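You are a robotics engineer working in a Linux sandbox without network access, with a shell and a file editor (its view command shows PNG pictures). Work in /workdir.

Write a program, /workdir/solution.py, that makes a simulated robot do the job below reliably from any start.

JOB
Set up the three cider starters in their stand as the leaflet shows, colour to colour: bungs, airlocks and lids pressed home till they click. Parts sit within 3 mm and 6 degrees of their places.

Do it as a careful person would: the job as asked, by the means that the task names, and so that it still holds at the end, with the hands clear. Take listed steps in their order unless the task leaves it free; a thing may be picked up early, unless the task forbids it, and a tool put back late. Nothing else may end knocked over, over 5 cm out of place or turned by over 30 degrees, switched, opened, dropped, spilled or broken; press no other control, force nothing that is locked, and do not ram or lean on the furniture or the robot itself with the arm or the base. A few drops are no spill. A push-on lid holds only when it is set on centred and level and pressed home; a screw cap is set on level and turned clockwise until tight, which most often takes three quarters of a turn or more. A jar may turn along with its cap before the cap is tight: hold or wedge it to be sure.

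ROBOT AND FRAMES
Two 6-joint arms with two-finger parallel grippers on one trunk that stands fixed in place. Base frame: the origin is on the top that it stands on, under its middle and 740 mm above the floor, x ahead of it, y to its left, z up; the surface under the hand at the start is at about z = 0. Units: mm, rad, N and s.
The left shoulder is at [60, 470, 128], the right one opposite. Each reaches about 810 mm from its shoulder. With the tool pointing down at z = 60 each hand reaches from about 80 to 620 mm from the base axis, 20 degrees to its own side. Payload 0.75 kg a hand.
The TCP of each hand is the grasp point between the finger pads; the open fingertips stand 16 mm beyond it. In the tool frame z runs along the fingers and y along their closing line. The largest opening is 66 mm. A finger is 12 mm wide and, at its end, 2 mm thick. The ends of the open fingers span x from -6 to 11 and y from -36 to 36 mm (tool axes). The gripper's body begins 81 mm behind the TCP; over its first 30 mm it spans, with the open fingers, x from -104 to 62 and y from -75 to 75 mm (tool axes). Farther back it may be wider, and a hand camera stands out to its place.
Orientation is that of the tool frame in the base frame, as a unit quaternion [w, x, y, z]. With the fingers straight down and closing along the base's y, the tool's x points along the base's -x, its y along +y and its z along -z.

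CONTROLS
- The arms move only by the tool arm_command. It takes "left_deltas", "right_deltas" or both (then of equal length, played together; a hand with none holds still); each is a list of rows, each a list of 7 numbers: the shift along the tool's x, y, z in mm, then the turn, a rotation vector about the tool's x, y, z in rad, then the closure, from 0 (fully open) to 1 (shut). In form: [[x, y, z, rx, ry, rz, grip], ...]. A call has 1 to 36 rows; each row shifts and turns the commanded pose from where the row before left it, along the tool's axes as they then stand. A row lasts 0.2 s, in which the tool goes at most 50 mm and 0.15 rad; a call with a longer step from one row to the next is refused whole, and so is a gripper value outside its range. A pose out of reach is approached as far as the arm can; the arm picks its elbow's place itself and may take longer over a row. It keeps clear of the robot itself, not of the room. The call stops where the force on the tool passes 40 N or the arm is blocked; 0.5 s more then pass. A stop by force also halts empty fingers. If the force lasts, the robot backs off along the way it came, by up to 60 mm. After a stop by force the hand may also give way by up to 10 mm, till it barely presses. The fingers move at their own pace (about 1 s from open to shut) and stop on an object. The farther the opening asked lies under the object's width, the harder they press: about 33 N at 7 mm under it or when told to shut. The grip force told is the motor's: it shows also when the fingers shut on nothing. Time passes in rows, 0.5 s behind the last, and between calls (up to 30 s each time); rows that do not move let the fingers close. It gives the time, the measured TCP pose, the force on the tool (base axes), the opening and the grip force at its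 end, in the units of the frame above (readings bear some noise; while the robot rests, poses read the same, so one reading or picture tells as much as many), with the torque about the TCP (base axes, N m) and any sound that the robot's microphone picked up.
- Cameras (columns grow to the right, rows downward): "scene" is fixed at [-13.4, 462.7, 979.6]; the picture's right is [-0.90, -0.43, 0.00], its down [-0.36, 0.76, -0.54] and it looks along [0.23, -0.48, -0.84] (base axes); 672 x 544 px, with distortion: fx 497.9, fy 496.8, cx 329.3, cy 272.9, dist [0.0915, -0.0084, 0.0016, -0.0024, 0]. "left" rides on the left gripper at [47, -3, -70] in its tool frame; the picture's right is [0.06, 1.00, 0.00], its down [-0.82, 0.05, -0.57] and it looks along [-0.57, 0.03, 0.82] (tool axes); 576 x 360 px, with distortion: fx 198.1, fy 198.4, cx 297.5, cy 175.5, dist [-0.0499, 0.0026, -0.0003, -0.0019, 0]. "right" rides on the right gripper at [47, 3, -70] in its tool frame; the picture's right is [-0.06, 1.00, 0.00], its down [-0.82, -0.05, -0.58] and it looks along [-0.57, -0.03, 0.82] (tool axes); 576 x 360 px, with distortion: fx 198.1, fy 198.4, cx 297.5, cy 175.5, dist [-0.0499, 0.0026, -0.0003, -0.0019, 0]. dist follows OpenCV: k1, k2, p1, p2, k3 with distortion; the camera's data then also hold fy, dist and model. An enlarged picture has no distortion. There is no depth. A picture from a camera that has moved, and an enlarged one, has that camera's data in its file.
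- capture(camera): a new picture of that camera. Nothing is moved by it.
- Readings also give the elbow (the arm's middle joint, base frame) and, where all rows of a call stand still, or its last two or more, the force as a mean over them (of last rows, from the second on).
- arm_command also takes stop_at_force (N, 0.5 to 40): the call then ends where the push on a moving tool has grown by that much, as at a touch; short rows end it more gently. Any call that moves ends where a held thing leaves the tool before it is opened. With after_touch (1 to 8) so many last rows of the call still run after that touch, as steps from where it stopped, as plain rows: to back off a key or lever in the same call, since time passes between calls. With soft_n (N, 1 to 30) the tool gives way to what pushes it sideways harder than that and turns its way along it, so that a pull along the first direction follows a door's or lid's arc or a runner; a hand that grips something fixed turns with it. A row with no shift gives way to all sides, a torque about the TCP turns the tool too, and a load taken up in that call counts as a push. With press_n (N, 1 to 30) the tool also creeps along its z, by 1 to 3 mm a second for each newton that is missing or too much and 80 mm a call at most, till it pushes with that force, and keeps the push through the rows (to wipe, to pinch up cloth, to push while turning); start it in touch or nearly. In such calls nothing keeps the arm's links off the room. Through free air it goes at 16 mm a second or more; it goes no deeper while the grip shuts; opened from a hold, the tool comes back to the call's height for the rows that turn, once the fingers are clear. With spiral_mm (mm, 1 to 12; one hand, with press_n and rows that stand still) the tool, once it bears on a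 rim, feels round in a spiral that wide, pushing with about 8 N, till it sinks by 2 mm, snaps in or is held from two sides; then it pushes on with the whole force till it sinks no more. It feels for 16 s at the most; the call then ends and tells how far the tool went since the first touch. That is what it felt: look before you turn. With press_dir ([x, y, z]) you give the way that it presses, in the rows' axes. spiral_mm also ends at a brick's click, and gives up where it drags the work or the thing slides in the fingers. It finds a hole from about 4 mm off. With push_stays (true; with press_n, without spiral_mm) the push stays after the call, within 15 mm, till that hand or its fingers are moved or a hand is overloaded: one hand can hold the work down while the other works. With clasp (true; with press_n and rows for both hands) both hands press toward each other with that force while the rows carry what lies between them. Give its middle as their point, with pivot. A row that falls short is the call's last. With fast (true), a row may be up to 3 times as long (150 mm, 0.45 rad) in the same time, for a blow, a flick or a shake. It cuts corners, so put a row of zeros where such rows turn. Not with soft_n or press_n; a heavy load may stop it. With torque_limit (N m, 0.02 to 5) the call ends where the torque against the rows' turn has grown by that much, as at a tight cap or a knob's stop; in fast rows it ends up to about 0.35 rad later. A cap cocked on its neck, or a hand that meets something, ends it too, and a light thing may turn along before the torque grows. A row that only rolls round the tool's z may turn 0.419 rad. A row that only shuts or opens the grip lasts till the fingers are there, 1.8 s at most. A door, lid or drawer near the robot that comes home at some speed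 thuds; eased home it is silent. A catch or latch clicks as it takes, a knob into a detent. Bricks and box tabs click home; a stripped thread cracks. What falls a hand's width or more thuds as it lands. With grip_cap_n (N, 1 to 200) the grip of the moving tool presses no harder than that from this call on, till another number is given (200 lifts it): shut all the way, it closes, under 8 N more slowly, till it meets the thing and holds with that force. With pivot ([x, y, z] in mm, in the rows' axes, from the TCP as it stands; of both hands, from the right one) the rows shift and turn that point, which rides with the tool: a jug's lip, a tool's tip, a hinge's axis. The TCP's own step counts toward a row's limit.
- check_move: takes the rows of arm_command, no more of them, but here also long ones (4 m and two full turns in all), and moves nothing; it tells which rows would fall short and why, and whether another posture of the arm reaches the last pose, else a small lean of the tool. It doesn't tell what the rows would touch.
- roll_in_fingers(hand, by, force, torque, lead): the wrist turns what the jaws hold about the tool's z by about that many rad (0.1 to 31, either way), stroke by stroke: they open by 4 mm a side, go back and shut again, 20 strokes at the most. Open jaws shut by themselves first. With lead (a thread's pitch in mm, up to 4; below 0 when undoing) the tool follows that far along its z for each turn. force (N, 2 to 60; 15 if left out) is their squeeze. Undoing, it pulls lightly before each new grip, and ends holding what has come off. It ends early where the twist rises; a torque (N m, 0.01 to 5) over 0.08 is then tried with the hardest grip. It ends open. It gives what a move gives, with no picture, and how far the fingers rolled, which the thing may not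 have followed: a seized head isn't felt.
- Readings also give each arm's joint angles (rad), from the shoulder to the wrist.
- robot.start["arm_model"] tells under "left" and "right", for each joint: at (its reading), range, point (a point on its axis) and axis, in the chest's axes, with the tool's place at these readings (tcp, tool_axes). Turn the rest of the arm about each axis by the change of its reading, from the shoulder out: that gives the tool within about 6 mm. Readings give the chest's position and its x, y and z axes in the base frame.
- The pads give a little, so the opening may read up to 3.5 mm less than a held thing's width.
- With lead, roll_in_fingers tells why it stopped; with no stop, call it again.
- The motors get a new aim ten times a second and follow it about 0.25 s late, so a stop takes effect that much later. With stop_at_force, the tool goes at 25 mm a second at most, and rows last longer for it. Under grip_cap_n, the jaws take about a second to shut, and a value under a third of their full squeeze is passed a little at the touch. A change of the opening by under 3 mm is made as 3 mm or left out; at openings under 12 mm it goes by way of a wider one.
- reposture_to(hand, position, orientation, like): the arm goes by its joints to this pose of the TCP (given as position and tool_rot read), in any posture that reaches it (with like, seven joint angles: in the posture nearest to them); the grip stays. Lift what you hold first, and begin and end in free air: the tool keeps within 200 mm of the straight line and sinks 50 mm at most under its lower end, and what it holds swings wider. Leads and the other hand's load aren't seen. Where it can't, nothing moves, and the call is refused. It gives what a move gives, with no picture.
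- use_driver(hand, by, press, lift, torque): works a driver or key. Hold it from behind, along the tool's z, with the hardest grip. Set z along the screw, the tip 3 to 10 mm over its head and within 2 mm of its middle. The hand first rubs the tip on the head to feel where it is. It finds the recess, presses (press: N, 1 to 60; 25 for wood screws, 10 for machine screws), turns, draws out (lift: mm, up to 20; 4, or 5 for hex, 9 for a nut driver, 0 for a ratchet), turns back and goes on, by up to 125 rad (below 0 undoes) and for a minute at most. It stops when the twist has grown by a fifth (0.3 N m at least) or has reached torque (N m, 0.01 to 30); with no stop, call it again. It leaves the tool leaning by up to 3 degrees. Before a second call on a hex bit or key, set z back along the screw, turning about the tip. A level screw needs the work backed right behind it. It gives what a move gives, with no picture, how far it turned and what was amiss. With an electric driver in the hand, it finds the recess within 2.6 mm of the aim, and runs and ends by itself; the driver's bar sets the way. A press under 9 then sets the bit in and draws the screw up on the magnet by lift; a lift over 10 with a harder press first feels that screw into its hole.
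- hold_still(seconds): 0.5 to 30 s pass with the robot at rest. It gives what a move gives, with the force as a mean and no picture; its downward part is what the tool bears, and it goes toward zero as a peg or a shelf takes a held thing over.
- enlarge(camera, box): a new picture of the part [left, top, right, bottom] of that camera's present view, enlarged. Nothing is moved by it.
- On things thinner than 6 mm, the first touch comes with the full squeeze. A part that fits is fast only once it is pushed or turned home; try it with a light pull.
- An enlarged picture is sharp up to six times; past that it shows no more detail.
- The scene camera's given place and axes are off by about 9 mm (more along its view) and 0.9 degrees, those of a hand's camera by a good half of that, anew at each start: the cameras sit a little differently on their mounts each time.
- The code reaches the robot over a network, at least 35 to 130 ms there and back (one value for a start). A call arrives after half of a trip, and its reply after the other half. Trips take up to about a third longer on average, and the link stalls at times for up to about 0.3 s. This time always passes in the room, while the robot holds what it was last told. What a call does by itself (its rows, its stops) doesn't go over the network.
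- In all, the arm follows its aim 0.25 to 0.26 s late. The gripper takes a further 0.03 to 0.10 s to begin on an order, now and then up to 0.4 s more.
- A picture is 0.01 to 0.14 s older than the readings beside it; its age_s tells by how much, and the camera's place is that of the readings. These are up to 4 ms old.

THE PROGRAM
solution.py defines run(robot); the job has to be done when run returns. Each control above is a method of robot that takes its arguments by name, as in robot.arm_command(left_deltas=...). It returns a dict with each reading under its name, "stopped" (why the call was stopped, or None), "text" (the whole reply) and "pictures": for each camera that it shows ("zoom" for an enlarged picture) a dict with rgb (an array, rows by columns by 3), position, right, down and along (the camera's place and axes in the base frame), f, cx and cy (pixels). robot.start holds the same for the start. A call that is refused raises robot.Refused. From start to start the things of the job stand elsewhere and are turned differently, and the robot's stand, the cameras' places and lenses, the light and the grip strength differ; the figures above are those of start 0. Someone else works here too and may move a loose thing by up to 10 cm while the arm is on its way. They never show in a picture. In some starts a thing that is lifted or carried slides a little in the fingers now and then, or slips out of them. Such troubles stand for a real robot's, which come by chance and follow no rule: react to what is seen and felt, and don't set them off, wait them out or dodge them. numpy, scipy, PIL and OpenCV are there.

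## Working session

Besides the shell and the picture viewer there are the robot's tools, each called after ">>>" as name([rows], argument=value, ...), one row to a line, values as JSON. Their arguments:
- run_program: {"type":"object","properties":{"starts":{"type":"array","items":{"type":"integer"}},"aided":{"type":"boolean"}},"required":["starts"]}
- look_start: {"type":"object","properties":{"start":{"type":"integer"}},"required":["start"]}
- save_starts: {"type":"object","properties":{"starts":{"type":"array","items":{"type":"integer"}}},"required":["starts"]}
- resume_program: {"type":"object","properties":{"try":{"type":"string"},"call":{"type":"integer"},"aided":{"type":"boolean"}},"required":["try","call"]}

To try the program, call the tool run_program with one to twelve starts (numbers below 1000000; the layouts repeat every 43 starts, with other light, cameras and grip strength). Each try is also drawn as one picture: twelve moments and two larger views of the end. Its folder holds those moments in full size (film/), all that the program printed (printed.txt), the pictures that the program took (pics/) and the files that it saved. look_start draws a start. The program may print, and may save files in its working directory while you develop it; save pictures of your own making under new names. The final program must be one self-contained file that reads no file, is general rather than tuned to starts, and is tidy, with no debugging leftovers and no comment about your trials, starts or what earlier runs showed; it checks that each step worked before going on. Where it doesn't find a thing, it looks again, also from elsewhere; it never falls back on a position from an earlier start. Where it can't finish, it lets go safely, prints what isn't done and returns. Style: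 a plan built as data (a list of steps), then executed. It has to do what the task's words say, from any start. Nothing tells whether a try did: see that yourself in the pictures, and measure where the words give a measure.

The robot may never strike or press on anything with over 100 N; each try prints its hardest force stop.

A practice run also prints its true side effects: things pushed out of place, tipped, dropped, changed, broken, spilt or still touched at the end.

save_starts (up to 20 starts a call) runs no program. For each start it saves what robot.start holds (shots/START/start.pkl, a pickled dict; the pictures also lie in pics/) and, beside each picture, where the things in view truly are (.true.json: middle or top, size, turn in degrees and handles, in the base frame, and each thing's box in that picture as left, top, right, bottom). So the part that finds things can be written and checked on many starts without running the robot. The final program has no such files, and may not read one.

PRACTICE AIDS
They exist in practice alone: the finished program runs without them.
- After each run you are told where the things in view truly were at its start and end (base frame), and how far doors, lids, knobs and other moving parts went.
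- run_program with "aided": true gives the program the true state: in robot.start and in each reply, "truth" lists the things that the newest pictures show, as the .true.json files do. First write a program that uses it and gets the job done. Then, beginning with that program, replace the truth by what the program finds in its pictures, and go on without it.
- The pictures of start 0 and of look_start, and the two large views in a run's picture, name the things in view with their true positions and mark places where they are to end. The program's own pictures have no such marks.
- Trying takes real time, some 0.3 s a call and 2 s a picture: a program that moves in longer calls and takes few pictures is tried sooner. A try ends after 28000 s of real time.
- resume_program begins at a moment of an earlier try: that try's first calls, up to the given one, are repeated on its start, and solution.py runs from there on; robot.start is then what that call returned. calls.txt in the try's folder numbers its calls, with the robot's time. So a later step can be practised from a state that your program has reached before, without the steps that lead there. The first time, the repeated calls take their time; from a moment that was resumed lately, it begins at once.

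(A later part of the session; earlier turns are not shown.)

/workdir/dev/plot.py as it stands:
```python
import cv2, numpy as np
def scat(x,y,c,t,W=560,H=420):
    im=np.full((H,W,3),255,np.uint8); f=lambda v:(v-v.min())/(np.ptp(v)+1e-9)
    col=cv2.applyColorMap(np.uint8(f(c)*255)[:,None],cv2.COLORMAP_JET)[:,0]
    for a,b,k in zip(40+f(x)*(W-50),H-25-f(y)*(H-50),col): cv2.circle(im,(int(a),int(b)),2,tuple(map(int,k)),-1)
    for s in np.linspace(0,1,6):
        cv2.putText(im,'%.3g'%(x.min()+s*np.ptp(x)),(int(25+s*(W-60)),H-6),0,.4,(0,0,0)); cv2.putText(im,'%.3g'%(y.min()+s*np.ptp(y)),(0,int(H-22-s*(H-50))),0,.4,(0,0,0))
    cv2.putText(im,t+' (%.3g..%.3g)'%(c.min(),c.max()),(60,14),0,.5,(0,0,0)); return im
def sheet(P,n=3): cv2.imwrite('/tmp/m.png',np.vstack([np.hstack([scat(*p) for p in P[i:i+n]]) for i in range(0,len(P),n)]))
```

```bash
cd /workdir && cat src/40_arm.py; cat /tmp/b5.py; cat dev/body.py
```

```text
# -------------------------------------------------------------------- arms

class Arm:
    """One arm: its readings, its calibration and its moves.  `pose` is where the hand truly is."""

    # Expected size of the errors that calibration finds: the arm's base (shift, turn), five joint
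    # offsets, four joints' sag, two link lengths and the camera's mount (shift, turn).
    ERROR_SPREAD = np.r_[[6, 6, 3], np.radians([0.4, 0.4, 1.5]), np.radians([1, 1, 3, 3, 3]),
                         np.radians([0.15] * 4), [0.7, 0.7], [6, 6, 6], np.radians([0.7] * 3)]
    STIFFNESS = np.array([43, 265, 227, 10.4, 37, 10.4]) * 1000
    PUSHES = (0, 3.5, 7, 10.5, 14, 17.5, 21, 25, 30, 36)
    MAX_ROWS = 36

    def __init__(self, robot, name):
        self.robot, self.name = robot, name
        self.side = 1 if name == "left" else -1
        self.chain = Chain(robot.start["arm_model"][name], np.array(robot.start["chest position"]))
        self.errors = np.zeros(len(self.ERROR_SPREAD))
        self.closure = 0.0
        self.grip, self.held, self.in_hand = None, None, None
        self.astray = False    # the held part sits far from its place in the grip, or it is not known how
        self.clicked = False
        self.lead = np.zeros(6)
        self.take(robot.start)
        self.wide = View(robot.start["pictures"][name])
        self.mount = inverse(self.pose) @ self.wide.pose

    def take(self, reply):
        """Keeps the readings of a reply."""
        w, x, y, z = reply[self.name + "_tool_rot"]
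        reading = frame(reply[self.name + "_position"], Rotation.from_quat([x, y, z, w]).as_matrix())
        q = self.chain.angles(reply[self.name + "_joint angles"])
        for _ in range(2):
            slope = self.chain.jacobian(q) * np.array([10] * 3 + [1500] * 3)[:, None]
            miss = gap(self.chain.pose(q), reading) * np.array([10] * 3 + [1500] * 3)
            q = q + np.linalg.solve(slope.T @ slope + np.eye(6) * 500 ** 2, slope.T @ miss)
        self.q = q
        self.opening = reply[self.name + "_gripper_width"]

    def true_pose(self, q, errors=None):
        """Where the hand is at these joint readings."""
        e = self.errors if errors is None else errors
        pose, axes, points = self.chain.links(q)
        levers = np.cross(axes, origin(pose)[..., None, :] - points)[..., 1:5, 2] / 300
        slip = np.zeros(np.broadcast_shapes(np.shape(q), e[..., :6].shape))
        slip[..., 1:] += e[..., 6:11]
        slip[..., 1:5] += e[..., 11:15] * levers
        pose, _, points = self.chain.links(q + slip)
        stretch = (unit(np.diff(points[..., 1:4, :], axis=-2)) * e[..., 15:17, None]).sum(-2)
        tilt = frame(self.chain.shoulder + e[..., :3], rot(e[..., 3:6]))
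        return tilt @ frame(stretch - self.chain.shoulder) @ pose

    def camera_in_hand(self, errors=None):
        e = self.errors if errors is None else errors
        return frame(origin(self.mount) + e[..., 17:20], rot(e[..., 20:23]) @ self.mount[:3, :3])

    def camera_pose(self, q, errors=None):
        return self.true_pose(q, errors) @ self.camera_in_hand(errors)

    @property
    def pose(self):
        return self.true_pose(self.q)

    def joints(self, pose, flipped=False):
        """The joint readings at which the hand truly has these poses; NaN where out of reach."""
        e = self.errors
        base = frame(self.chain.shoulder + e[:3], rot(e[3:6])) @ frame(-self.chain.shoulder)
        return self.chain.solve(inverse(base) @ pose, flipped) - np.r_[0, e[6:11]]

    def exact_joints(self, pose, near):
        """The joint readings for one pose, in the posture of the readings `near`."""
        q = np.array(near)
        weights = np.array([1] * 3 + [150] * 3)
        for _ in range(6):
            slope = self.chain.jacobian(q) * weights[:, None]
            miss = gap(self.true_pose(q), pose) * weights
            q = q + np.clip(np.linalg.solve(slope.T @ slope + np.eye(6) * 25, slope.T @ miss), -0.3, 0.3)
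        return q

    def call(self, control, **arguments):
        try:
            return getattr(self.robot, control)(**arguments)
        except self.robot.Refused as refusal:
            raise Trouble(refusal) from None

    def command(self, rows, **options):
        reply = self.call("arm_command", **{self.name + "_deltas": np.asarray(rows, float).tolist()}, **options)
        self.take(reply)
        self.clicked |= any(sound in str(reply.get("heard")) for sound in ("snap", "click"))
        return reply

    def softness(self, q):
        """How far each joint sags, and how far it trails its command before it moves."""
        reach = norm((origin(self.chain.pose(q)) - self.chain.shoulder)[..., :2])[..., None] / 1000
        shoulder = np.eye(6)[1] * reach
        return ([0, 0, 7, 0, 0, 0] + 39 * shoulder) / 1000, ([3, 7, 5, 1.5, 2, 2] + 22 * shoulder) / 1000

    def give(self, q):
        """How far the hand gives way to each newton of a vertical push."""
        slope = self.chain.jacobian(q)
        return norm((slope[..., :3, :] * slope[..., 2:3, :] / self.STIFFNESS).sum(-1))

    def steps(self, path):
        """The shifts and turns, along the tool's axes, that lead from one set of joint angles to the next."""
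        poses = self.chain.pose(path)
        steps = inverse(poses[:-1]) @ poses[1:]
        return np.c_[origin(steps), rotvec(steps[:, :3, :3])]

    def strides(self, path):
        """How many rows each of those steps takes at the top speed."""
        steps = self.steps(path)
        return np.maximum(norm(steps[:, :3]) / 32, norm(steps[:, 3:]) / 0.1)

    def follow(self, goals, pace=1.0, push=None):
        """Turns the joints evenly to each goal in turn; `pace` is the share of the top speed.

        The command leads each joint by its stiction and, in touch with something, by what a downward `push` takes."""
        start, (sag, stiction) = self.q, self.softness(self.q)
        lead = np.clip(self.lead, -stiction, stiction)
        load, wanted = self.lead - lead, -(push or 0) * self.chain.jacobian(start)[2] / self.STIFFNESS
        aims = [start + self.lead - sag]
        for goal in goals:
            lead = np.where(abs(goal - start) > 0.0008, np.sign(goal - start) * self.softness(goal)[1], lead)
            ends = [q + lead + extra - self.softness(q)[0] for q, extra in ((start, load), (goal, wanted))]
            count = max(12 * self.strides(np.linspace(*ends, 13)).max(), abs(goal - start).max() / 0.13)
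            first, *others = np.linspace(*ends, int(count / pace) + 2)[1:]
            aims += [*np.linspace(aims[-1], first, int(self.strides([aims[-1], first])[0] / 1.3) + 2)[1:], *others]
            start, load = goal, wanted
        rows = np.c_[self.steps(aims), np.full(len(aims) - 1, self.closure)]
        for part in np.array_split(rows, -(-len(rows) // self.MAX_ROWS)):
            reply = self.command(part)
            if reply["stopped"] or any("out of reach" in key for key in reply):
                self.lead = np.zeros(6)
                raise Trouble((reply["stopped"] or "the %s arm cannot get there" % self.name).split(";")[0])
        self.lead = lead if push is None else start + lead + load - self.q

    def carry(self, goals):
        """Passes through joint waypoints, gently with a load, and comes to rest."""
        if len(goals):
            self.follow(goals, 0.6 if self.held else 1.0)
            self.wait()

    def go(self, poses, pace=0.3, push=None):
        """Moves the hand through poses nearby."""
        self.follow([self.exact_joints(pose, self.q) for pose in poses], pace, push)

    def glide(self, pose, pace=0.5):
        """Moves the hand along a straight line."""
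        way = gap(self.pose, pose)
        if norm(way[3:]) > 0.6:
            raise Trouble("the %s hand would have to turn too far" % self.name)
        shares = np.linspace(0, 1, int(norm(way[:3]) / 40) + 2)[1:, None]
        self.go(nudge(self.pose, way[:3] * shares, way[3:] * shares), pace)

    def descend(self, pose, heights):
        """Comes straight down towards a pose by way of these heights, and makes up for each miss."""
        for height in heights:
            self.glide(nudge(pose, height * Z), 0.4)
        for most in (20, 8, 8, 8):
            miss = origin(pose) + heights[-1] * Z - origin(self.pose)
            if norm(miss[:2]) < 1.0 and abs(miss[2]) < 1.5:
                break
            if miss[2] < -most:
                raise Trouble("something is in the way of the %s hand" % self.name)
            self.go([nudge(self.pose, 0.8 * miss)])

    def sink(self, pose, step, push=0.0):
        """Goes a step down the vertical through a pose, against whatever is there.  Gives the height left."""
        miss = 0.6 * gap(self.pose, pose)
        self.go([nudge(self.pose, np.r_[miss[:2], -step], miss[3:])], 0.3, push)
        return self.pose[2, 3] - pose[2, 3]

    def lower(self, pose, height, push):
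        """Sinks towards a height above a pose until it is there or something bears the hand.  Gives the height left."""
        left = self.pose[2, 3] - pose[2, 3]
        for _ in range(12):
            before, left = left, self.sink(pose, np.clip(left - height, 1, 6), push)
            if left < height + 0.7 or before - left < 0.7:
                break
        return left

    def push_home(self, pose, hardest):
        """Pushes down harder and harder until a click is heard, the push is stopped, or nothing is there."""
        with suppress(Trouble):
            for push in self.PUSHES:
                left = self.pose[2, 3] - pose[2, 3]
                if not self.clicked and push <= hardest and left > -8:
                    self.sink(pose, np.clip(left, 1, 1 if push else 6), push)

    def stroke(self, pose, shift):
        """Comes down lightly on something at a pose, draws it along by a shift, and lifts off."""
        self.descend(pose, (30, 14, 4))
        self.lower(pose, -4, 1.0)
        goal = nudge(self.pose, shift)
        for _ in range(3):
            if (origin(goal) - origin(self.pose)) @ unit(shift) > 0.8:
                self.go([goal], 0.3, 1.0)
        self.relax()
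        self.go([nudge(self.pose, 4 * Z)], 0.05)
        self.go([nudge(self.pose, 10 * Z)])
        self.rise()

    def rise(self):
        self.glide(nudge(self.pose, HOVER * Z))
        self.wait()

    def relax(self):
        self.follow([self.q], 0.5, 0.0)

    def wait(self, **options):
        self.command([[0] * 6 + [self.closure]], **options)

    def set_opening(self, opening, squeeze=200):
        self.closure = float(np.clip(1 - opening / 66, 0, 1))
        self.wait(grip_cap_n=squeeze)

    def look(self, box=None):
        """A picture from the hand's camera, whole or enlarged."""
        if box is None:
            view = self.wide = View(self.call("capture", camera=self.name)["pictures"][self.name])
        else:
            reply = self.call("enlarge", camera=self.name, box=[int(b) for b in box])
            view = View(reply["pictures"]["zoom"], self.wide.light)
        view.arm, view.q, view.pose = self, self.q, self.camera_pose(self.q)
        return view

    def zoom(self, points, lenient=True):
        """An enlarged picture that holds the given points; the fingers are masked."""
        wide = self.wide
        pixels = wide.project(place(wide.pose @ inverse(self.camera_pose(self.q)), points))
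        half = np.clip((np.ptp(pixels, axis=0) / 2 / wide.size).max() + 0.04, 0.12, 0.5) * wide.size
        middle = np.clip((pixels.min(0) + pixels.max(0)) / 2, half, wide.size - half)
        view = self.look(np.r_[middle - half, middle + half])
        view.lenient = lenient
        view.ink["blocked"][:] = 0
        fingers = np.split(finger_balls(self.opening), 2)
        view.block([Edge(finger[finger[:, 2] > -40, :3]) for finger in fingers], self.pose)
        return view

    def grips(self):
        return -8 < self.opening - self.grip.width < 3

    def hold(self, thing, pose):
        """Notes that a thing is between the fingers, at this pose in the hand."""
        along = axis(pose)
        across = unit(np.cross(Y + X / 1000, along))
        self.held, self.in_hand = thing, frame(origin(pose), np.c_[across, np.cross(along, across), along])

    def aim(self, pose):
        """The hand's pose that brings the held thing to a pose with the least turn."""
        now = self.pose @ self.in_hand
        return frame(origin(pose), rot(swing(axis(now), axis(pose))) @ now[:3, :3]) @ inverse(self.in_hand)
exec(open('/tmp/b2.py').read().split("if __name__")[0])
from scipy.optimize import least_squares
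P=np.array([b['pose'] for b in H]); rng=np.random.default_rng(0)
F=np.array([place(b['pose'],finger_balls(b['opening'])[:,:3]) for b in H]); HB=place(P,HAND_BALLS[:,:3])
def base(p,x):
    a,b,zc,rho,a2,b2=x[:6]; o=p.copy(); o[...,1]=abs(o[...,1])
    return np.minimum(norm(o-[a,b,zc]),norm(o-[a2,b2,zc]))-rho
def own(x): return np.minimum(base(F,x).min(1),(base(HB,x)-HAND_BALLS[:,3]-x[6]).min(1))
def show(n,s,r): print(n,round(s.cost),s.x[:7].round(1),np.percentile(r,[0,1,5,25,50,75,95,99,100]).round(1))
s=least_squares(own,[37,26,58,75,-22,42,0],loss='cauchy',f_scale=2); show('own',s,own(s.x))
share=np.array([1,1,1,1,0,0,0])
def sph(x):
    h=x[6:].reshape(-1,4); pts=np.stack([h[:,0]+0*op[:,None],h[:,1]+share*op[:,None]/2,h[:,2]+0*op[:,None]],-1)
    p=place(P,np.concatenate([pts,pts*[1,-1,1]],1))
    return np.r_[(base(p,x)-np.r_[h[:,3],h[:,3]]).min(1),0.03*(x-x0)]
best=None
for t in range(5):
    h=np.array([[2.8,0,7.7,17],[-5,9,-19,19],[-17,20,-39,14],[19,20,-37,14],[0,60,-93,27],[47,0,-75,20],[-75,0,-110,25]],float)
    x0=np.r_[37,26,58,65,-22,42,(h+(t>0)*rng.normal(size=h.shape)*[5,3,5,2]).ravel()]
    s=least_squares(sph,x0,loss='cauchy',f_scale=1.5,max_nfev=60); r=sph(s.x)[:len(H)]; show('sph',s,r)
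    if best is None or s.cost<best.cost: best,R=s,r
print(best.x[6:].reshape(-1,4).round(1)); pickle.dump(best.x,open('/tmp/fit.pkl','wb'))
R=np.clip(R,-12,12); rel=(yaw-bear+1.57)%(2*np.pi); run=np.array([(b['run']=='037_start1')*2+(b['arm']=='left') for b in H])
sheet([(lean,R,z,'lean res z'),(z,R,lean,'z res lean'),(bear,R,z,'bear res z'),(op+np.random.rand(len(op))*3,R,z,'op res z'),(rel,R,lean,'relyaw res lean'),(run+np.random.rand(len(op))*.7,R,bear,'run res bear')])

# ---- experiment: ask check_move where the robot keeps its hand from its own base
def run(robot):
    w = World(robot); rng = np.random.default_rng(int(abs(robot.start['left_position'][0]) * 10)); out = []
    for arm in w.arms: w.visit(arm, w.PARK)
    for arm in w.arms:
        n = 0
        while n < 450:
            bearing = rng.uniform(-1.7, 1.7); z = rng.choice([rng.uniform(8, 45), rng.uniform(45, 130)]); lean = np.radians(rng.uniform(-40, 70))
            yaw = bearing + (np.pi if lean > 0 else 0) + rng.normal() * 0.9
            if n % 50 == 0: arm.set_opening(rng.choice([38, 50, 57, 66]))
            radii = np.linspace(235, 90, 30)
            poses = frame(arm.chain.shoulder * [1, 1, 0] + radii[:, None] * heading(bearing) + z * Z, hand_pose(yaw, lean))
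            q = arm.chain.solve(poses)
            if not (arm.chain.room(q[:8]) > 0.05).all() or abs(np.diff(q[:8], axis=0)).max() > 0.3 or abs(q[0, 4]) < 0.3: continue
            lead = arm.chain.pose(np.linspace(arm.q, q[0], 7))
            P = np.r_[lead[:-1], poses]; s = inverse(P[:-1]) @ P[1:]
            rows = np.c_[origin(s), rotvec(s[:, :3, :3]), np.full(len(s), arm.closure)]
            n += 1
            try: r = robot.check_move(**{arm.name + '_deltas': rows.tolist()})
            except robot.Refused as e: print('refused', e); continue
            if len(out) < 4: print(r['text'][:600]); print('--')
            out.append(dict(arm=arm.name, poses=poses, q=q, opening=arm.opening, text=r['text']))
    pickle.dump(dict(out=out, start=robot.start), open('body.pkl', 'wb'))
```

```bash
cd /workdir && cat dev/simplan.py; cat dev/lim.py; cat dev/full.py; ls runs | tail -30; ls runs/036*; cat /tmp/b2.py | head -40
```

```text
exec(open('/workdir/dev/lib.py').read())
import json,os
def layout(st):
    s=pickle.load(open(f'/workdir/shots/{st}/start.pkl','rb')); T={}
    def add(things):
        for k,c,t in truth_list(dict(truth=things)): T.setdefault((k,c,tuple(t['centre'][:2]) if k=='bell' else 0),t)
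    for f in glob.glob(f'/workdir/shots/{st}/pics/*.true.json'): add(json.load(open(f))['things'])
    return s,T
def world_of(st):
    s,T=layout(st); job=Job(FakeRobot(s)); w=job.world; w.walls=np.array([690,620,-570.])
    for (k,c,_),t in T.items():
        pose=frame(t['centre'],rot(np.radians(t['yaw'])*Z)@rot(np.radians(t['tilt'])*Y))
        if k=='stand': w.move_stand(pose)
        elif k=='holder': w.holder.found(pose)
        elif k=='leaflet':
            yaw=wrap(np.radians(t['yaw'])*2)/2; yaw=yaw if abs(yaw)<.8 else wrap(2*(yaw+np.pi/2))/2
            w.leaflet.found(frame(np.array(t['centre'])*[1,1,0]-46*heading(yaw),rot(yaw*Z)))
        else: w.missing(k,c).found(pose)
    W=pickle.load(open('/workdir/cache/rooms.pk','rb')).get(st%43)
    if W:
        w.walls=np.array(W[0])
        if w.holder.lost: w.holder.found(frame(W[1]+[13],rot(np.pi/2*Z)))
        if w.leaflet.lost: w.leaflet.found(frame(W[2]+[0]))
    for a in w.arms: a.q=w.station(a,*w.PARK)
    return job,w
def sim(st,fall=False):
    job,w=world_of(st); out=[]; t0=time.time(); miss=[str(t) for t in w.parts if t.pose is None]; wp=[]; rng=np.random.default_rng(st)
    def go(a,q):
        o=w.other(a); pk=w.station(o,*w.PARK)
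        if abs(o.q-pk).max()>.1: wp.append(len(route(w,o,pk))); o.q=pk
        wp.append(len(route(w,a,q))); a.q=q
    def move(t,c,direct):
        txt=''; goal=w.goal(t.kind,c)
        for leg in range(5):
            way=plan_pick(w,t,goal,direct); a=way.arm; a.grip=way.grip; a.opening=way.grip.opening; go(a,way.above); a.hold(t,inverse(way.hand)); a.opening=way.grip.width
            put=plan_put(w,a,goal,direct); txt+='%s%d(%.0f,%.0f)'%(a.name[0].upper(),way.grip.lean,way.cost,put.cost); go(a,put.above); a.held=None; a.opening=way.grip.opening
            t.pose=put.pose
            if put.pose is goal or not direct and not hemmed_in(w,t): return txt
            txt+='>'
        return txt+'LOOP'
    for t,c in zip(w.parts,COLOURS*5):
        if not fall and t.kind!='bottle' and t.pose is not None and hemmed_in(w,t): out.append('  ASIDE %s %s %s %s'%(t,origin(t.pose),move(t,c,False),origin(t.pose)))
    for kind in KINDS:
        line=[]
        for n,c in enumerate(plan_order(w,kind)):
            t=job.part_for(kind,c); txt=c[0]+':'
            try:
              if fall and n==0 and t.pose is not None:
                for _ in range(50):
                    P=rest_poses(RESTS[kind][1:][rng.integers(len(RESTS[kind])-1):][:1],36); p=nudge(P[rng.integers(len(P))],origin(t.pose)*[1,1,0]+np.r_[rng.uniform(-60,60,2),0])
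                    if w.room_for(place(p,surface(kind))[None],0,[t])[0]>2: break
                t.pose=p; t.fell=True; txt+='[%.0f]'%np.degrees(tilt(p))
              txt+='?' if t.pose is None else '' if fall and n else move(t,c,True)
              t.starter=c; t.pose=w.seat(kind,c); t.lost=False
              if kind in PRESSES and not fall:
                way=plan_press(w,t); txt+='p%s%d(%.0f)'%(way.arm.name[0],way.grip.lean,way.cost); way.arm.opening=way.grip.opening; go(way.arm,way.above)
            except Trouble as e:
                txt+=' FAIL %s %s'%(e,None if t.pose is None else origin(t.pose)); t.starter=c; t.pose=w.seat(kind,c)
                for a in w.arms: a.held=None; a.q=w.station(a,*w.PARK)
            if not (fall and n): line.append(txt)
        out.append(('%s '%kind if fall else '  %-8s'%kind)+'  '.join(line))
    return 'start %d stand %s %.0fs waypoints max %d %s\n'%(st,origin(w.stand.pose)[:2],time.time()-t0,max(wp),miss)+(' | ' if fall else '\n').join(out)
def one(st): return sim(st,'FALL' in os.environ)
if __name__=='__main__':
    from multiprocessing import Pool
    with Pool(2) as p:
        for r in p.imap(one,[int(a) for a in sys.argv[1:]]): print(r,flush=True)

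DEV.limit=5
def _cmd2(s,r,rows,**k):
    for key in r:
        if 'reach' in key or 'short' in key: note('    ??',key,r[key],'| rows',len(rows),'q',s.q.round(2)); print(r['text'][:700])
wrap_(Arm,'command',None,_cmd2)

# ---- dev instrumentation
import json
DEV=type('D',(),{})(); DEV.R=None; DEV.G=frame(); DEV.lines=[]; DEV.truth={}; DEV.seen=[]
def note(*a):
    DEV.lines.append('%4d t%4.0f '%(len(DEV.R.log),DEV.R.t)+' '.join(str(x) for x in a))
def true_of(t,near=None):
    for e in DEV.R.log[:-12:-1]:
        c=[x for k,cc,x in truth_list(e['reply']) if (k,cc)==(t.kind,t.colour)]
        if c:
            x=min(c,key=lambda x:0 if near is None else norm(np.array(x['centre'])-near))
            return np.array(x['centre']),x['tilt']
    return np.full(3,np.nan),-1
def vs(t,pose):
    if pose is None: return 'lost'
    p=origin(DEV.G@pose); c,tilt=true_of(t,p)
    return 'est-true %s tilt %.0f/%s true %s'%((p-c).round(1),np.degrees(np.arccos(np.clip(pose[2,2],-1,1))),tilt,c)
def wrap_(cls,name,before=None,after=None):
    f=getattr(cls,name)
    def g(self,*a,**k):
        if before: before(self,*a,**k)
        try: r=f(self,*a,**k)
        except Trouble as e:
            if after and name.startswith('see_'): after(self,None,*a,**k)
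            raise
        if after: after(self,r,*a,**k)
        return r
    setattr(cls,name,g)
_fit=fit_shape
def fit_shape(views,edges,colour,guess,*a,**k):
    r=_fit(views,edges,colour,guess,*a,**k); DEV.fit=r
    if DEV.R and DEV.R.tag and len(views)==1 and DEV.R.log[-1]['name'] in('capture','enlarge') and DEV.inside:
        DEV.R.log[-1].setdefault('fits',[]).append(dict(pose=views[0].pose,edges=[(e.points,e.ink,e.inner,e.seen_from) for e in edges],colour=colour,guess=guess,fit=r.pose,support=r.support,blocked=np.packbits(views[0].ink['blocked']>0),light=views[0].light))
    return r
DEV.inside=False
def tag(s): DEV.R.tag=s; DEV.inside=True
def sup():
    DEV.inside=False; F=DEV.R.log[-1].get('fits') or [dict(support=-1)]
    return 'sup %.2f/%.2f'%(F[0]['support'],max(f['support'] for f in F))
def lean_(hand): return round(np.degrees(np.arctan2(-hand[2,0],-hand[2,2])))
wrap_(Job,'see_part',lambda s,a,t,r:(tag('part %s'%t),setattr(DEV,'p0',t.pose)),lambda s,f,a,t,r:note('  see_part',t,sup(),'moved',None if t.pose is None else gap(DEV.p0,t.pose)[:3].round(1),vs(t,t.pose)))
wrap_(Job,'see_held',lambda s,a:(tag('held %s'%a.held),setattr(DEV,'p0',a.in_hand)),lambda s,f,a:note('  see_held',a.held,sup(),'w',a.opening,'dG',(origin(a.in_hand)-origin(DEV.p0)).round(1),np.degrees(swing(axis(DEV.p0),axis(a.in_hand))).round(0),vs(a.held,a.pose@a.in_hand)))
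wrap_(Job,'see_stand',lambda s,a:tag('stand'),lambda s,f,a:note('  see_stand',sup(),vs(s.world.stand,s.world.stand.pose)))
wrap_(Job,'see_starter',lambda s,a,c:(tag('top %s'%s.world.starter(c)[-1]),setattr(DEV,'top',s.world.starter(c)[-1]),setattr(DEV,'p0',s.world.feet[c])),lambda s,f,a,c:note('  see_starter',DEV.top,sup(),'moved',(s.world.feet[c]-DEV.p0).round(1),vs(DEV.top,DEV.top.pose)))
for n in ('pick','finish','search'): wrap_(Job,n,lambda s,t,*a,n=n:(note(n.upper(),t,*a),setattr(DEV.R,'tag',n+' '+str(t))))
wrap_(Job,'put',lambda s,a,*r:(note('PUT',a.held,*r,a.name,'lean',a.grip.lean,lean_(inverse(a.in_hand))),setattr(DEV.R,'tag','put '+str(a.held))))
class Abort(BaseException): pass
DEV.mishaps=0; DEV.limit=10; DEV.tmax=2600
def _rec(s,a):
    if a.name!='left': return
    DEV.inside=False
    note('RECOVER',sys.exc_info()[1]); DEV.mishaps+=1
    if not isinstance(sys.exc_info()[1],Trouble): print(traceback.format_exc()[-900:])
    if DEV.mishaps>=DEV.limit: raise Abort()
wrap_(Job,'recover',_rec)
def _time(s,*a,**k):
    if DEV.R.t>DEV.tmax: raise Abort()
wrap_(Job,'travel',_time)
wrap_(Job,'travel',None,lambda s,r,a,g:note('  at',a.name,origin(a.pose).round(0),'q',a.q.round(2),'miss',gap(a.true_pose(g),a.pose)[:3].round(1)))
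wrap_(Arm,'descend',None,lambda s,r,p,h:note('    descend',h[-1],'miss',gap(nudge(p,h[-1]*Z),s.pose)[:3].round(1),np.degrees(gap(p,s.pose)[3:]).round(1)))
def _sunk(s,r,p,st,push=0.):
    e=DEV.R.log[-1]['reply']; t=s.held
    note('    sink %.1f push %.0f'%(st,push),'off',gap(p,s.pose)[:3].round(1),np.degrees(gap(p,s.pose)[3:]).round(1),'Fz',e[s.name+'_force'][2],e.get('heard',''))
wrap_(Arm,'sink',None,_sunk)
wrap_(Job,'spot_part',lambda s,a,v,t:tag('spot %s'%t),lambda s,f,a,v,t:note('  spot',t,sup(),'lost' if t.lost else vs(t,t.pose)))
wrap_(Job,'see_table',lambda s,a:setattr(DEV.R,'tag','table'))
_bell=bell_showing
def bell_showing(v,f):
    r=_bell(v,f); note('    white',r); return r
def _cmd(s,r,rows,**k):
    if r['stopped'] or r.get('heard'): note('    !!',s.name,r['stopped'],r.get('heard'),'F',r[s.name+'_force'],'w',s.opening)
wrap_(Arm,'command',None,_cmd)
def _surveyed(w,r): DEV.G=check_world(w,dict(truth=list({(x['name'],tuple(x['centre'])):x for e in DEV.R.log for x in e['reply'].get('truth') or []}.values())))
wrap_(World,'first_survey',None,_surveyed)
import sys
_run=run
def run(robot):
    R=DEV.R=Rec(robot)
    try: _run(R)
    except Abort: print('ABORT')
    except Exception: print(traceback.format_exc()[-1500:])
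    finally:
        print('calls',len(R.log),'t',R.t)
        open('trace.txt','w').write('\n'.join(DEV.lines)+'\n')
        for e in R.log:
            for p in e['reply'].get('pictures',{}).values(): p['jpg']=cv2.imencode('.webp',np.asarray(p.pop('rgb')),[cv2.IMWRITE_WEBP_QUALITY,95])[1]
        R.save(G=DEV.G)
028_start26
028_start27
028_start28
028_start29
028_start30
028_start31
029_start43
029_start46
029_start50
029_start53
030_start43
031_start46
032_start46
033_start46
034_start43
035_start143
035_start32
035_start33
035_start34
035_start35
035_start36
035_start37
035_start38
035_start39
035_start40
035_start41
035_start42
036_start37
037_start1
037_start37
calls.txt
film
film.png
log.pkl
pics
printed.txt
solution.py
trace.txt
import sys; sys.path.insert(0,'/workdir/dev')
from lib import *
from plot import *
B=pickle.load(open('/tmp/B.pkl','rb')); H=[b for b in B if b['hit']]
lean=np.array([np.degrees(np.arctan2(-b['pose'][2,0],-b['pose'][2,2])) for b in H]); room=np.array([b['room'] for b in H]); z=np.array([b['pose'][2,3] for b in H]); rad=np.array([b['rad'] for b in H])
bear=np.array([np.arctan2(b['pose'][1,3],b['pose'][0,3]) for b in H]); yaw=np.array([np.arctan2(-b['pose'][0,1],b['pose'][1,1]) for b in H]); op=np.array([b['opening'] for b in H])
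if __name__=='__main__': sheet([(lean,room,z,'lean room z'),(z,room,lean,'z room lean'),(bear,room,z,'bear room z'),(lean,rad,z,'lean rad z'),((yaw-bear+1.57)%(2*np.pi),room,lean,'relyaw room lean'),(z,rad,lean,'z rad lean')])
```

```bash
cd /workdir && cat dev/lib.py dev/rec.py; cat /tmp/s5.py; cat src/10_base.py
```

```text
import sys, pickle, glob, time, numpy as np, cv2
sys.path.insert(0,'/workdir/dev')
from mos import mosaic, write
for _f in sorted(glob.glob('/workdir/src/*.py')):
    exec(compile(open(_f).read(),_f,'exec'))
class FakeRobot:
    def __init__(s,start): s.start=start
def load(path):
    D=pickle.load(open(path,'rb')); robot=FakeRobot(D['start'])
    arms={h:Arm(robot,h) for h in HANDS}; views=[]
    for e in D['log']:
        v=View(e['pic']); a=arms[e['cam']]
        v.arm,v.q,v.tag,v.opening=a,e['q'],e['tag'],e['w']; v.pose=a.camera_pose(v.q); views.append(v)
    return robot,arms,views
def inkpic(v):
    im=np.zeros(v.rgb.shape,np.float32)
    for n,c in dict(table=(70,60,40),wood=(120,60,0),dark=(0,0,90),white=(255,255,255),red=(255,0,0),green=(0,255,0),yellow=(255,255,0)).items():
        w=v.ink[n][...,None]/255.; im=im*(1-w)+w*np.array(c)
    return im.astype(np.uint8)
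def truth_list(start):
    out=[]
    for t in start['truth']:
        n=t['name']; w=n.split()
        kind={'bottle stand':'stand','float bell':'bell','airlock holder':'holder','leaflet':'leaflet'}.get(n) or {'bottle':'bottle','bung':'bung','airlock':'airlock','lid':'lid'}[w[-1]]
        out.append((kind,w[0] if w[0] in COLOURS else ('white' if kind=='bell' else None),t))
    return out
def draw(im,v,edges,colour,pose,c=(255,0,255),S=1):
    for ink,pts,px,nr,keep in v.contour(edges,colour,pose):
        for p in px[keep]: cv2.circle(im,tuple(np.round((p+.5)*S-.5).astype(int)),0 if S==1 else 1,c,-1)
def load_cal(path):
    r,arms,V=load(path+'/log.pkl'); C=pickle.load(open(path+'/cal.pkl','rb'))
    for h,a in arms.items(): a.errors=C['errors'][h]
    for v in V: v.pose=v.arm.camera_pose(v.q)
    return r,arms,V,C['G']
exec(open('/workdir/dev/rec.py').read())
class Replay:
    """plays back a recorded log"""
    class Refused(Exception): pass
        D=loadlog(path); s.start=D['start']; s.log=D['log']; s.i=0; s.D=D
    def __getattr__(s,name):
        def f(**k):
            if name=='arm_command':
                j=s.i
                while j<len(s.log)-1 and s.log[j]['name']==name: j+=1
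                while s.log[j]['name']!=name: j-=1
                return s.log[j]['reply']
            while s.log[s.i]['name']!=name: s.i+=1
            s.i+=1; return s.log[s.i-1]['reply']
        return f
def logview(L,i,light=None):
    e=L[i]
    if e['name']=='enlarge' and light is None:
        k=max(k for k in range(i) if L[k]['name']=='capture'); light=View(list(L[k]['reply']['pictures'].values())[0]).light
    v=View(list(e['reply']['pictures'].values())[0],light); v.pose=e['pose']; return v
def loadlog(path):
    D=pickle.load(open(path+'/log.pkl','rb'))
    for e in D['log']:
        for p in e['reply'].get('pictures',{}).values():
            if 'jpg' in p: p['rgb']=cv2.imdecode(p.pop('jpg'),cv2.IMREAD_COLOR)
    return D
def cached(path):
    C=pickle.load(open(path,'rb')); V=[View(p) for p in C['pics']]
    for v,p in zip(V,C['poses']): v.pose=p
    return V,[(k,c,place(inverse(C['G']),np.array([t['centre']],float))[0],t) for k,c,t in C['T']]
def wrap(a): return (a+np.pi)%(2*np.pi)-np.pi

import pickle, time, traceback
np.set_printoptions(suppress=True, linewidth=200, precision=2)
class Rec:
    """dev wrapper: records every call"""
    def __init__(s, robot): s.robot=robot; s.start=robot.start; s.Refused=robot.Refused; s.log=[]; s.tag=''; s.truth={}; s.t=0
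    def __getattr__(s, name):
        def f(**k):
            r=getattr(s.robot,name)(**k)
            s.t=r.get('t',s.t)
            s.log.append(dict(name=name,args=k,reply=r,tag=s.tag))
            return r
        return f
    def save(s, **more):
        pickle.dump(dict(start=s.start,log=s.log,**more),open('log.pkl','wb'))
def truth_list(start):
    out=[]
    for t in start.get('truth') or []:
        n=t['name']; w=n.split()
        kind={'bottle stand':'stand','float bell':'bell','airlock holder':'holder','leaflet':'leaflet'}.get(n) or {'bottle':'bottle','bung':'bung','airlock':'airlock','lid':'lid'}.get(w[-1])
        out.append((kind,w[0] if w[0] in COLOURS else ('white' if kind=='bell' else None),t))
    return out
def check_world(w,start):
    T=truth_list(start); A=[];B=[];N=[]
    for t in w.parts+[w.stand]:
        cand=[np.array(x['centre'][:2]) for k,c,x in T if k==t.kind and c==t.colour]
        if t.lost: print('   MISSING',t)
        elif cand: A.append(origin(t.pose)[:2]); B.append(min(cand,key=lambda p:norm(p-A[-1]))); N.append(str(t))
    if not A: return frame()
    A=np.array(A);B=np.array(B); ok=norm(A-B)<40
    for _ in range(2):
        a,b=A[ok]-A[ok].mean(0),B[ok]-B[ok].mean(0); th=np.arctan2((a[:,0]*b[:,1]-a[:,1]*b[:,0]).sum(),(a*b).sum())
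        R=rot(th*Z)[:2,:2]; t=B[ok].mean(0)-R@A[ok].mean(0); e=norm(A@R.T+t-B); ok=e<6
    print('gauge',t.round(1),np.degrees(th).round(2),'err',e.round(1),'BAD' if e.max()>5 else '',[n for n,x in zip(N,e) if x>5],'walls',w.walls,'holder',None if w.holder.pose is None else origin(w.holder.pose)[:2],'leaflet',None if w.leaflet.pose is None else origin(w.leaflet.pose)[:2])
    return frame(np.r_[t,0],rot(th*Z))
import pickle,glob,numpy as np
out=[]
for p in sorted(glob.glob('/workdir/runs/02[156]_*/log.pkl')):
    try: L=pickle.load(open(p,'rb'))['log']
    except Exception: continue
    S={}
    for e in L:
        T=e['reply'].get('truth') or []
        for b in [t for t in T if t['name']=='float bell' and abs(t['centre'][2]-165)<1.5]:
            for a in [t for t in T if t['name'].endswith('airlock') and np.linalg.norm(np.subtract(t['centre'],b['centre']))<12]:
                lid=any(t['name']==a['name']+' lid' and t['centre'][2]==189 for t in T)
                S.setdefault(a['name'],{}).setdefault(lid,[]).append(np.subtract(b['centre'],a['centre'])[:2])
    for k,s in S.items():
        if len(s)==2: out.append(np.r_[s[False][0],s[True][-1]])
out=np.array(out); d=out[:,2:]-out[:,:2]; print(len(out),'changes',np.unique(np.abs(d).max(1),return_counts=True)); print(out[np.abs(d).max(1)>=2])
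"""Sets up the three cider starters in their stand, in the leaflet's order.

The hand cameras find the things by their colour and outline.  The same
sightings calibrate both arms.  Each step of PLAN fetches one part, by way of
the table if one arm cannot do it alone, fits it and checks that it is home.
Units are mm, rad and N, in the base frame unless said otherwise.
"""
from contextlib import contextmanager, suppress
from dataclasses import dataclass, replace
from functools import cache
from itertools import permutations, product

import cv2
import numpy as np
from scipy.sparse.csgraph import dijkstra
from scipy.spatial.transform import Rotation

COLOURS = ("yellow", "green", "red")
KINDS = ("bottle", "bung", "airlock", "bell", "lid")
HANDS = ("left", "right")
X, Y, Z = np.eye(3)
DOWN = np.diag([-1.0, 1.0, -1.0])


@dataclass
class Fitting:
    """How a kind of part goes into a starter."""
    height: float      # of its middle above the table, once it is home
    entry: float       # this far above its place it first meets what takes it
    let_go: float      # this far above its place it is let go
    ease: float = 2    # how hard it is pushed on its way in
    push: float = 0    # and how hard, at the most, before it is let go


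FITTINGS = {
    "bottle": Fitting(height=69, entry=24, let_go=-3),
    "bung": Fitting(height=131, entry=12, let_go=1),
    "airlock": Fitting(height=157, entry=20, let_go=1, push=14),
    "bell": Fitting(height=165, entry=42, let_go=29, ease=0),
    "lid": Fitting(height=189, entry=6.5, let_go=1),
}
PLAN = [
    ("survey",),
    ("make_room",),
    ("fit_all", "bottle"),
    ("fit_all", "bung"),
    ("fit_all", "airlock"),
    ("fit_all", "bell"),
    ("fit_all", "lid"),
]


class Trouble(Exception):
    """A move or a check did not turn out as planned."""


# ---------------------------------------------------------------- geometry

def rot(vector):
    vector = np.asarray(vector, float)
    return Rotation.from_rotvec(vector.reshape(-1, 3)).as_matrix().reshape(vector.shape[:-1] + (3, 3))


def rotvec(matrix):
    return Rotation.from_matrix(matrix).as_rotvec()


def norm(v):
    return np.linalg.norm(v, axis=-1)


def unit(v):
    return v / np.maximum(norm(v), 1e-12)[..., None]


def ramp(value, low, high):
    return np.clip((value - low) / (high - low), 0, 1)


def swing(a, b):
    """The shortest turn, as a rotation vector, from direction a to direction b."""
    cross = np.cross(a, b)
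    return unit(cross) * np.arctan2(norm(cross), a @ b)


def heading(yaw):
    return np.array([np.cos(yaw), np.sin(yaw), 0.0])


def span(low, high, step=4):
    return np.arange(low, high + 0.1, step)


def grid(*axes):
    return np.stack(np.meshgrid(*axes, indexing="ij"), -1).reshape(-1, len(axes)).astype(float)


def frame(position=(0, 0, 0), rotation=np.eye(3)):
    """Poses as 4 x 4 matrices."""
    position, rotation = np.asarray(position, float), np.asarray(rotation, float)
    pose = np.zeros(np.broadcast_shapes(position.shape[:-1], rotation.shape[:-2]) + (4, 4))
    pose[..., :3, :3], pose[..., :3, 3], pose[..., 3, 3] = rotation, position, 1
    return pose


def inverse(pose):
    return np.linalg.inv(pose)


def place(pose, points):
    return points @ np.swapaxes(pose[..., :3, :3], -1, -2) + pose[..., None, :3, 3]


def origin(pose):
    return pose[..., :3, 3]


def axis(pose):
    return pose[..., :3, 2]


def tilt(pose):
    return np.arccos(np.clip(pose[..., 2, 2], -1, 1))


def nudge(pose, shift=(0, 0, 0), turn=(0, 0, 0)):
    """The pose shifted, and turned about its own origin, along the outer axes."""
    return frame(origin(pose) + shift, rot(turn) @ pose[..., :3, :3])


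def gap(a, b):
    """The shift and the turn that lead from pose a to pose b."""
    return np.r_[origin(b) - origin(a), rotvec(b[:3, :3] @ a[:3, :3].T)]


def hand_pose(yaw, lean=0.0):
    """Fingers down, or leaning towards the heading yaw; the camera is on the near side."""
    return rot(np.multiply.outer(yaw, Z)) @ rot(np.multiply.outer(lean, -Y)) @ DOWN
```

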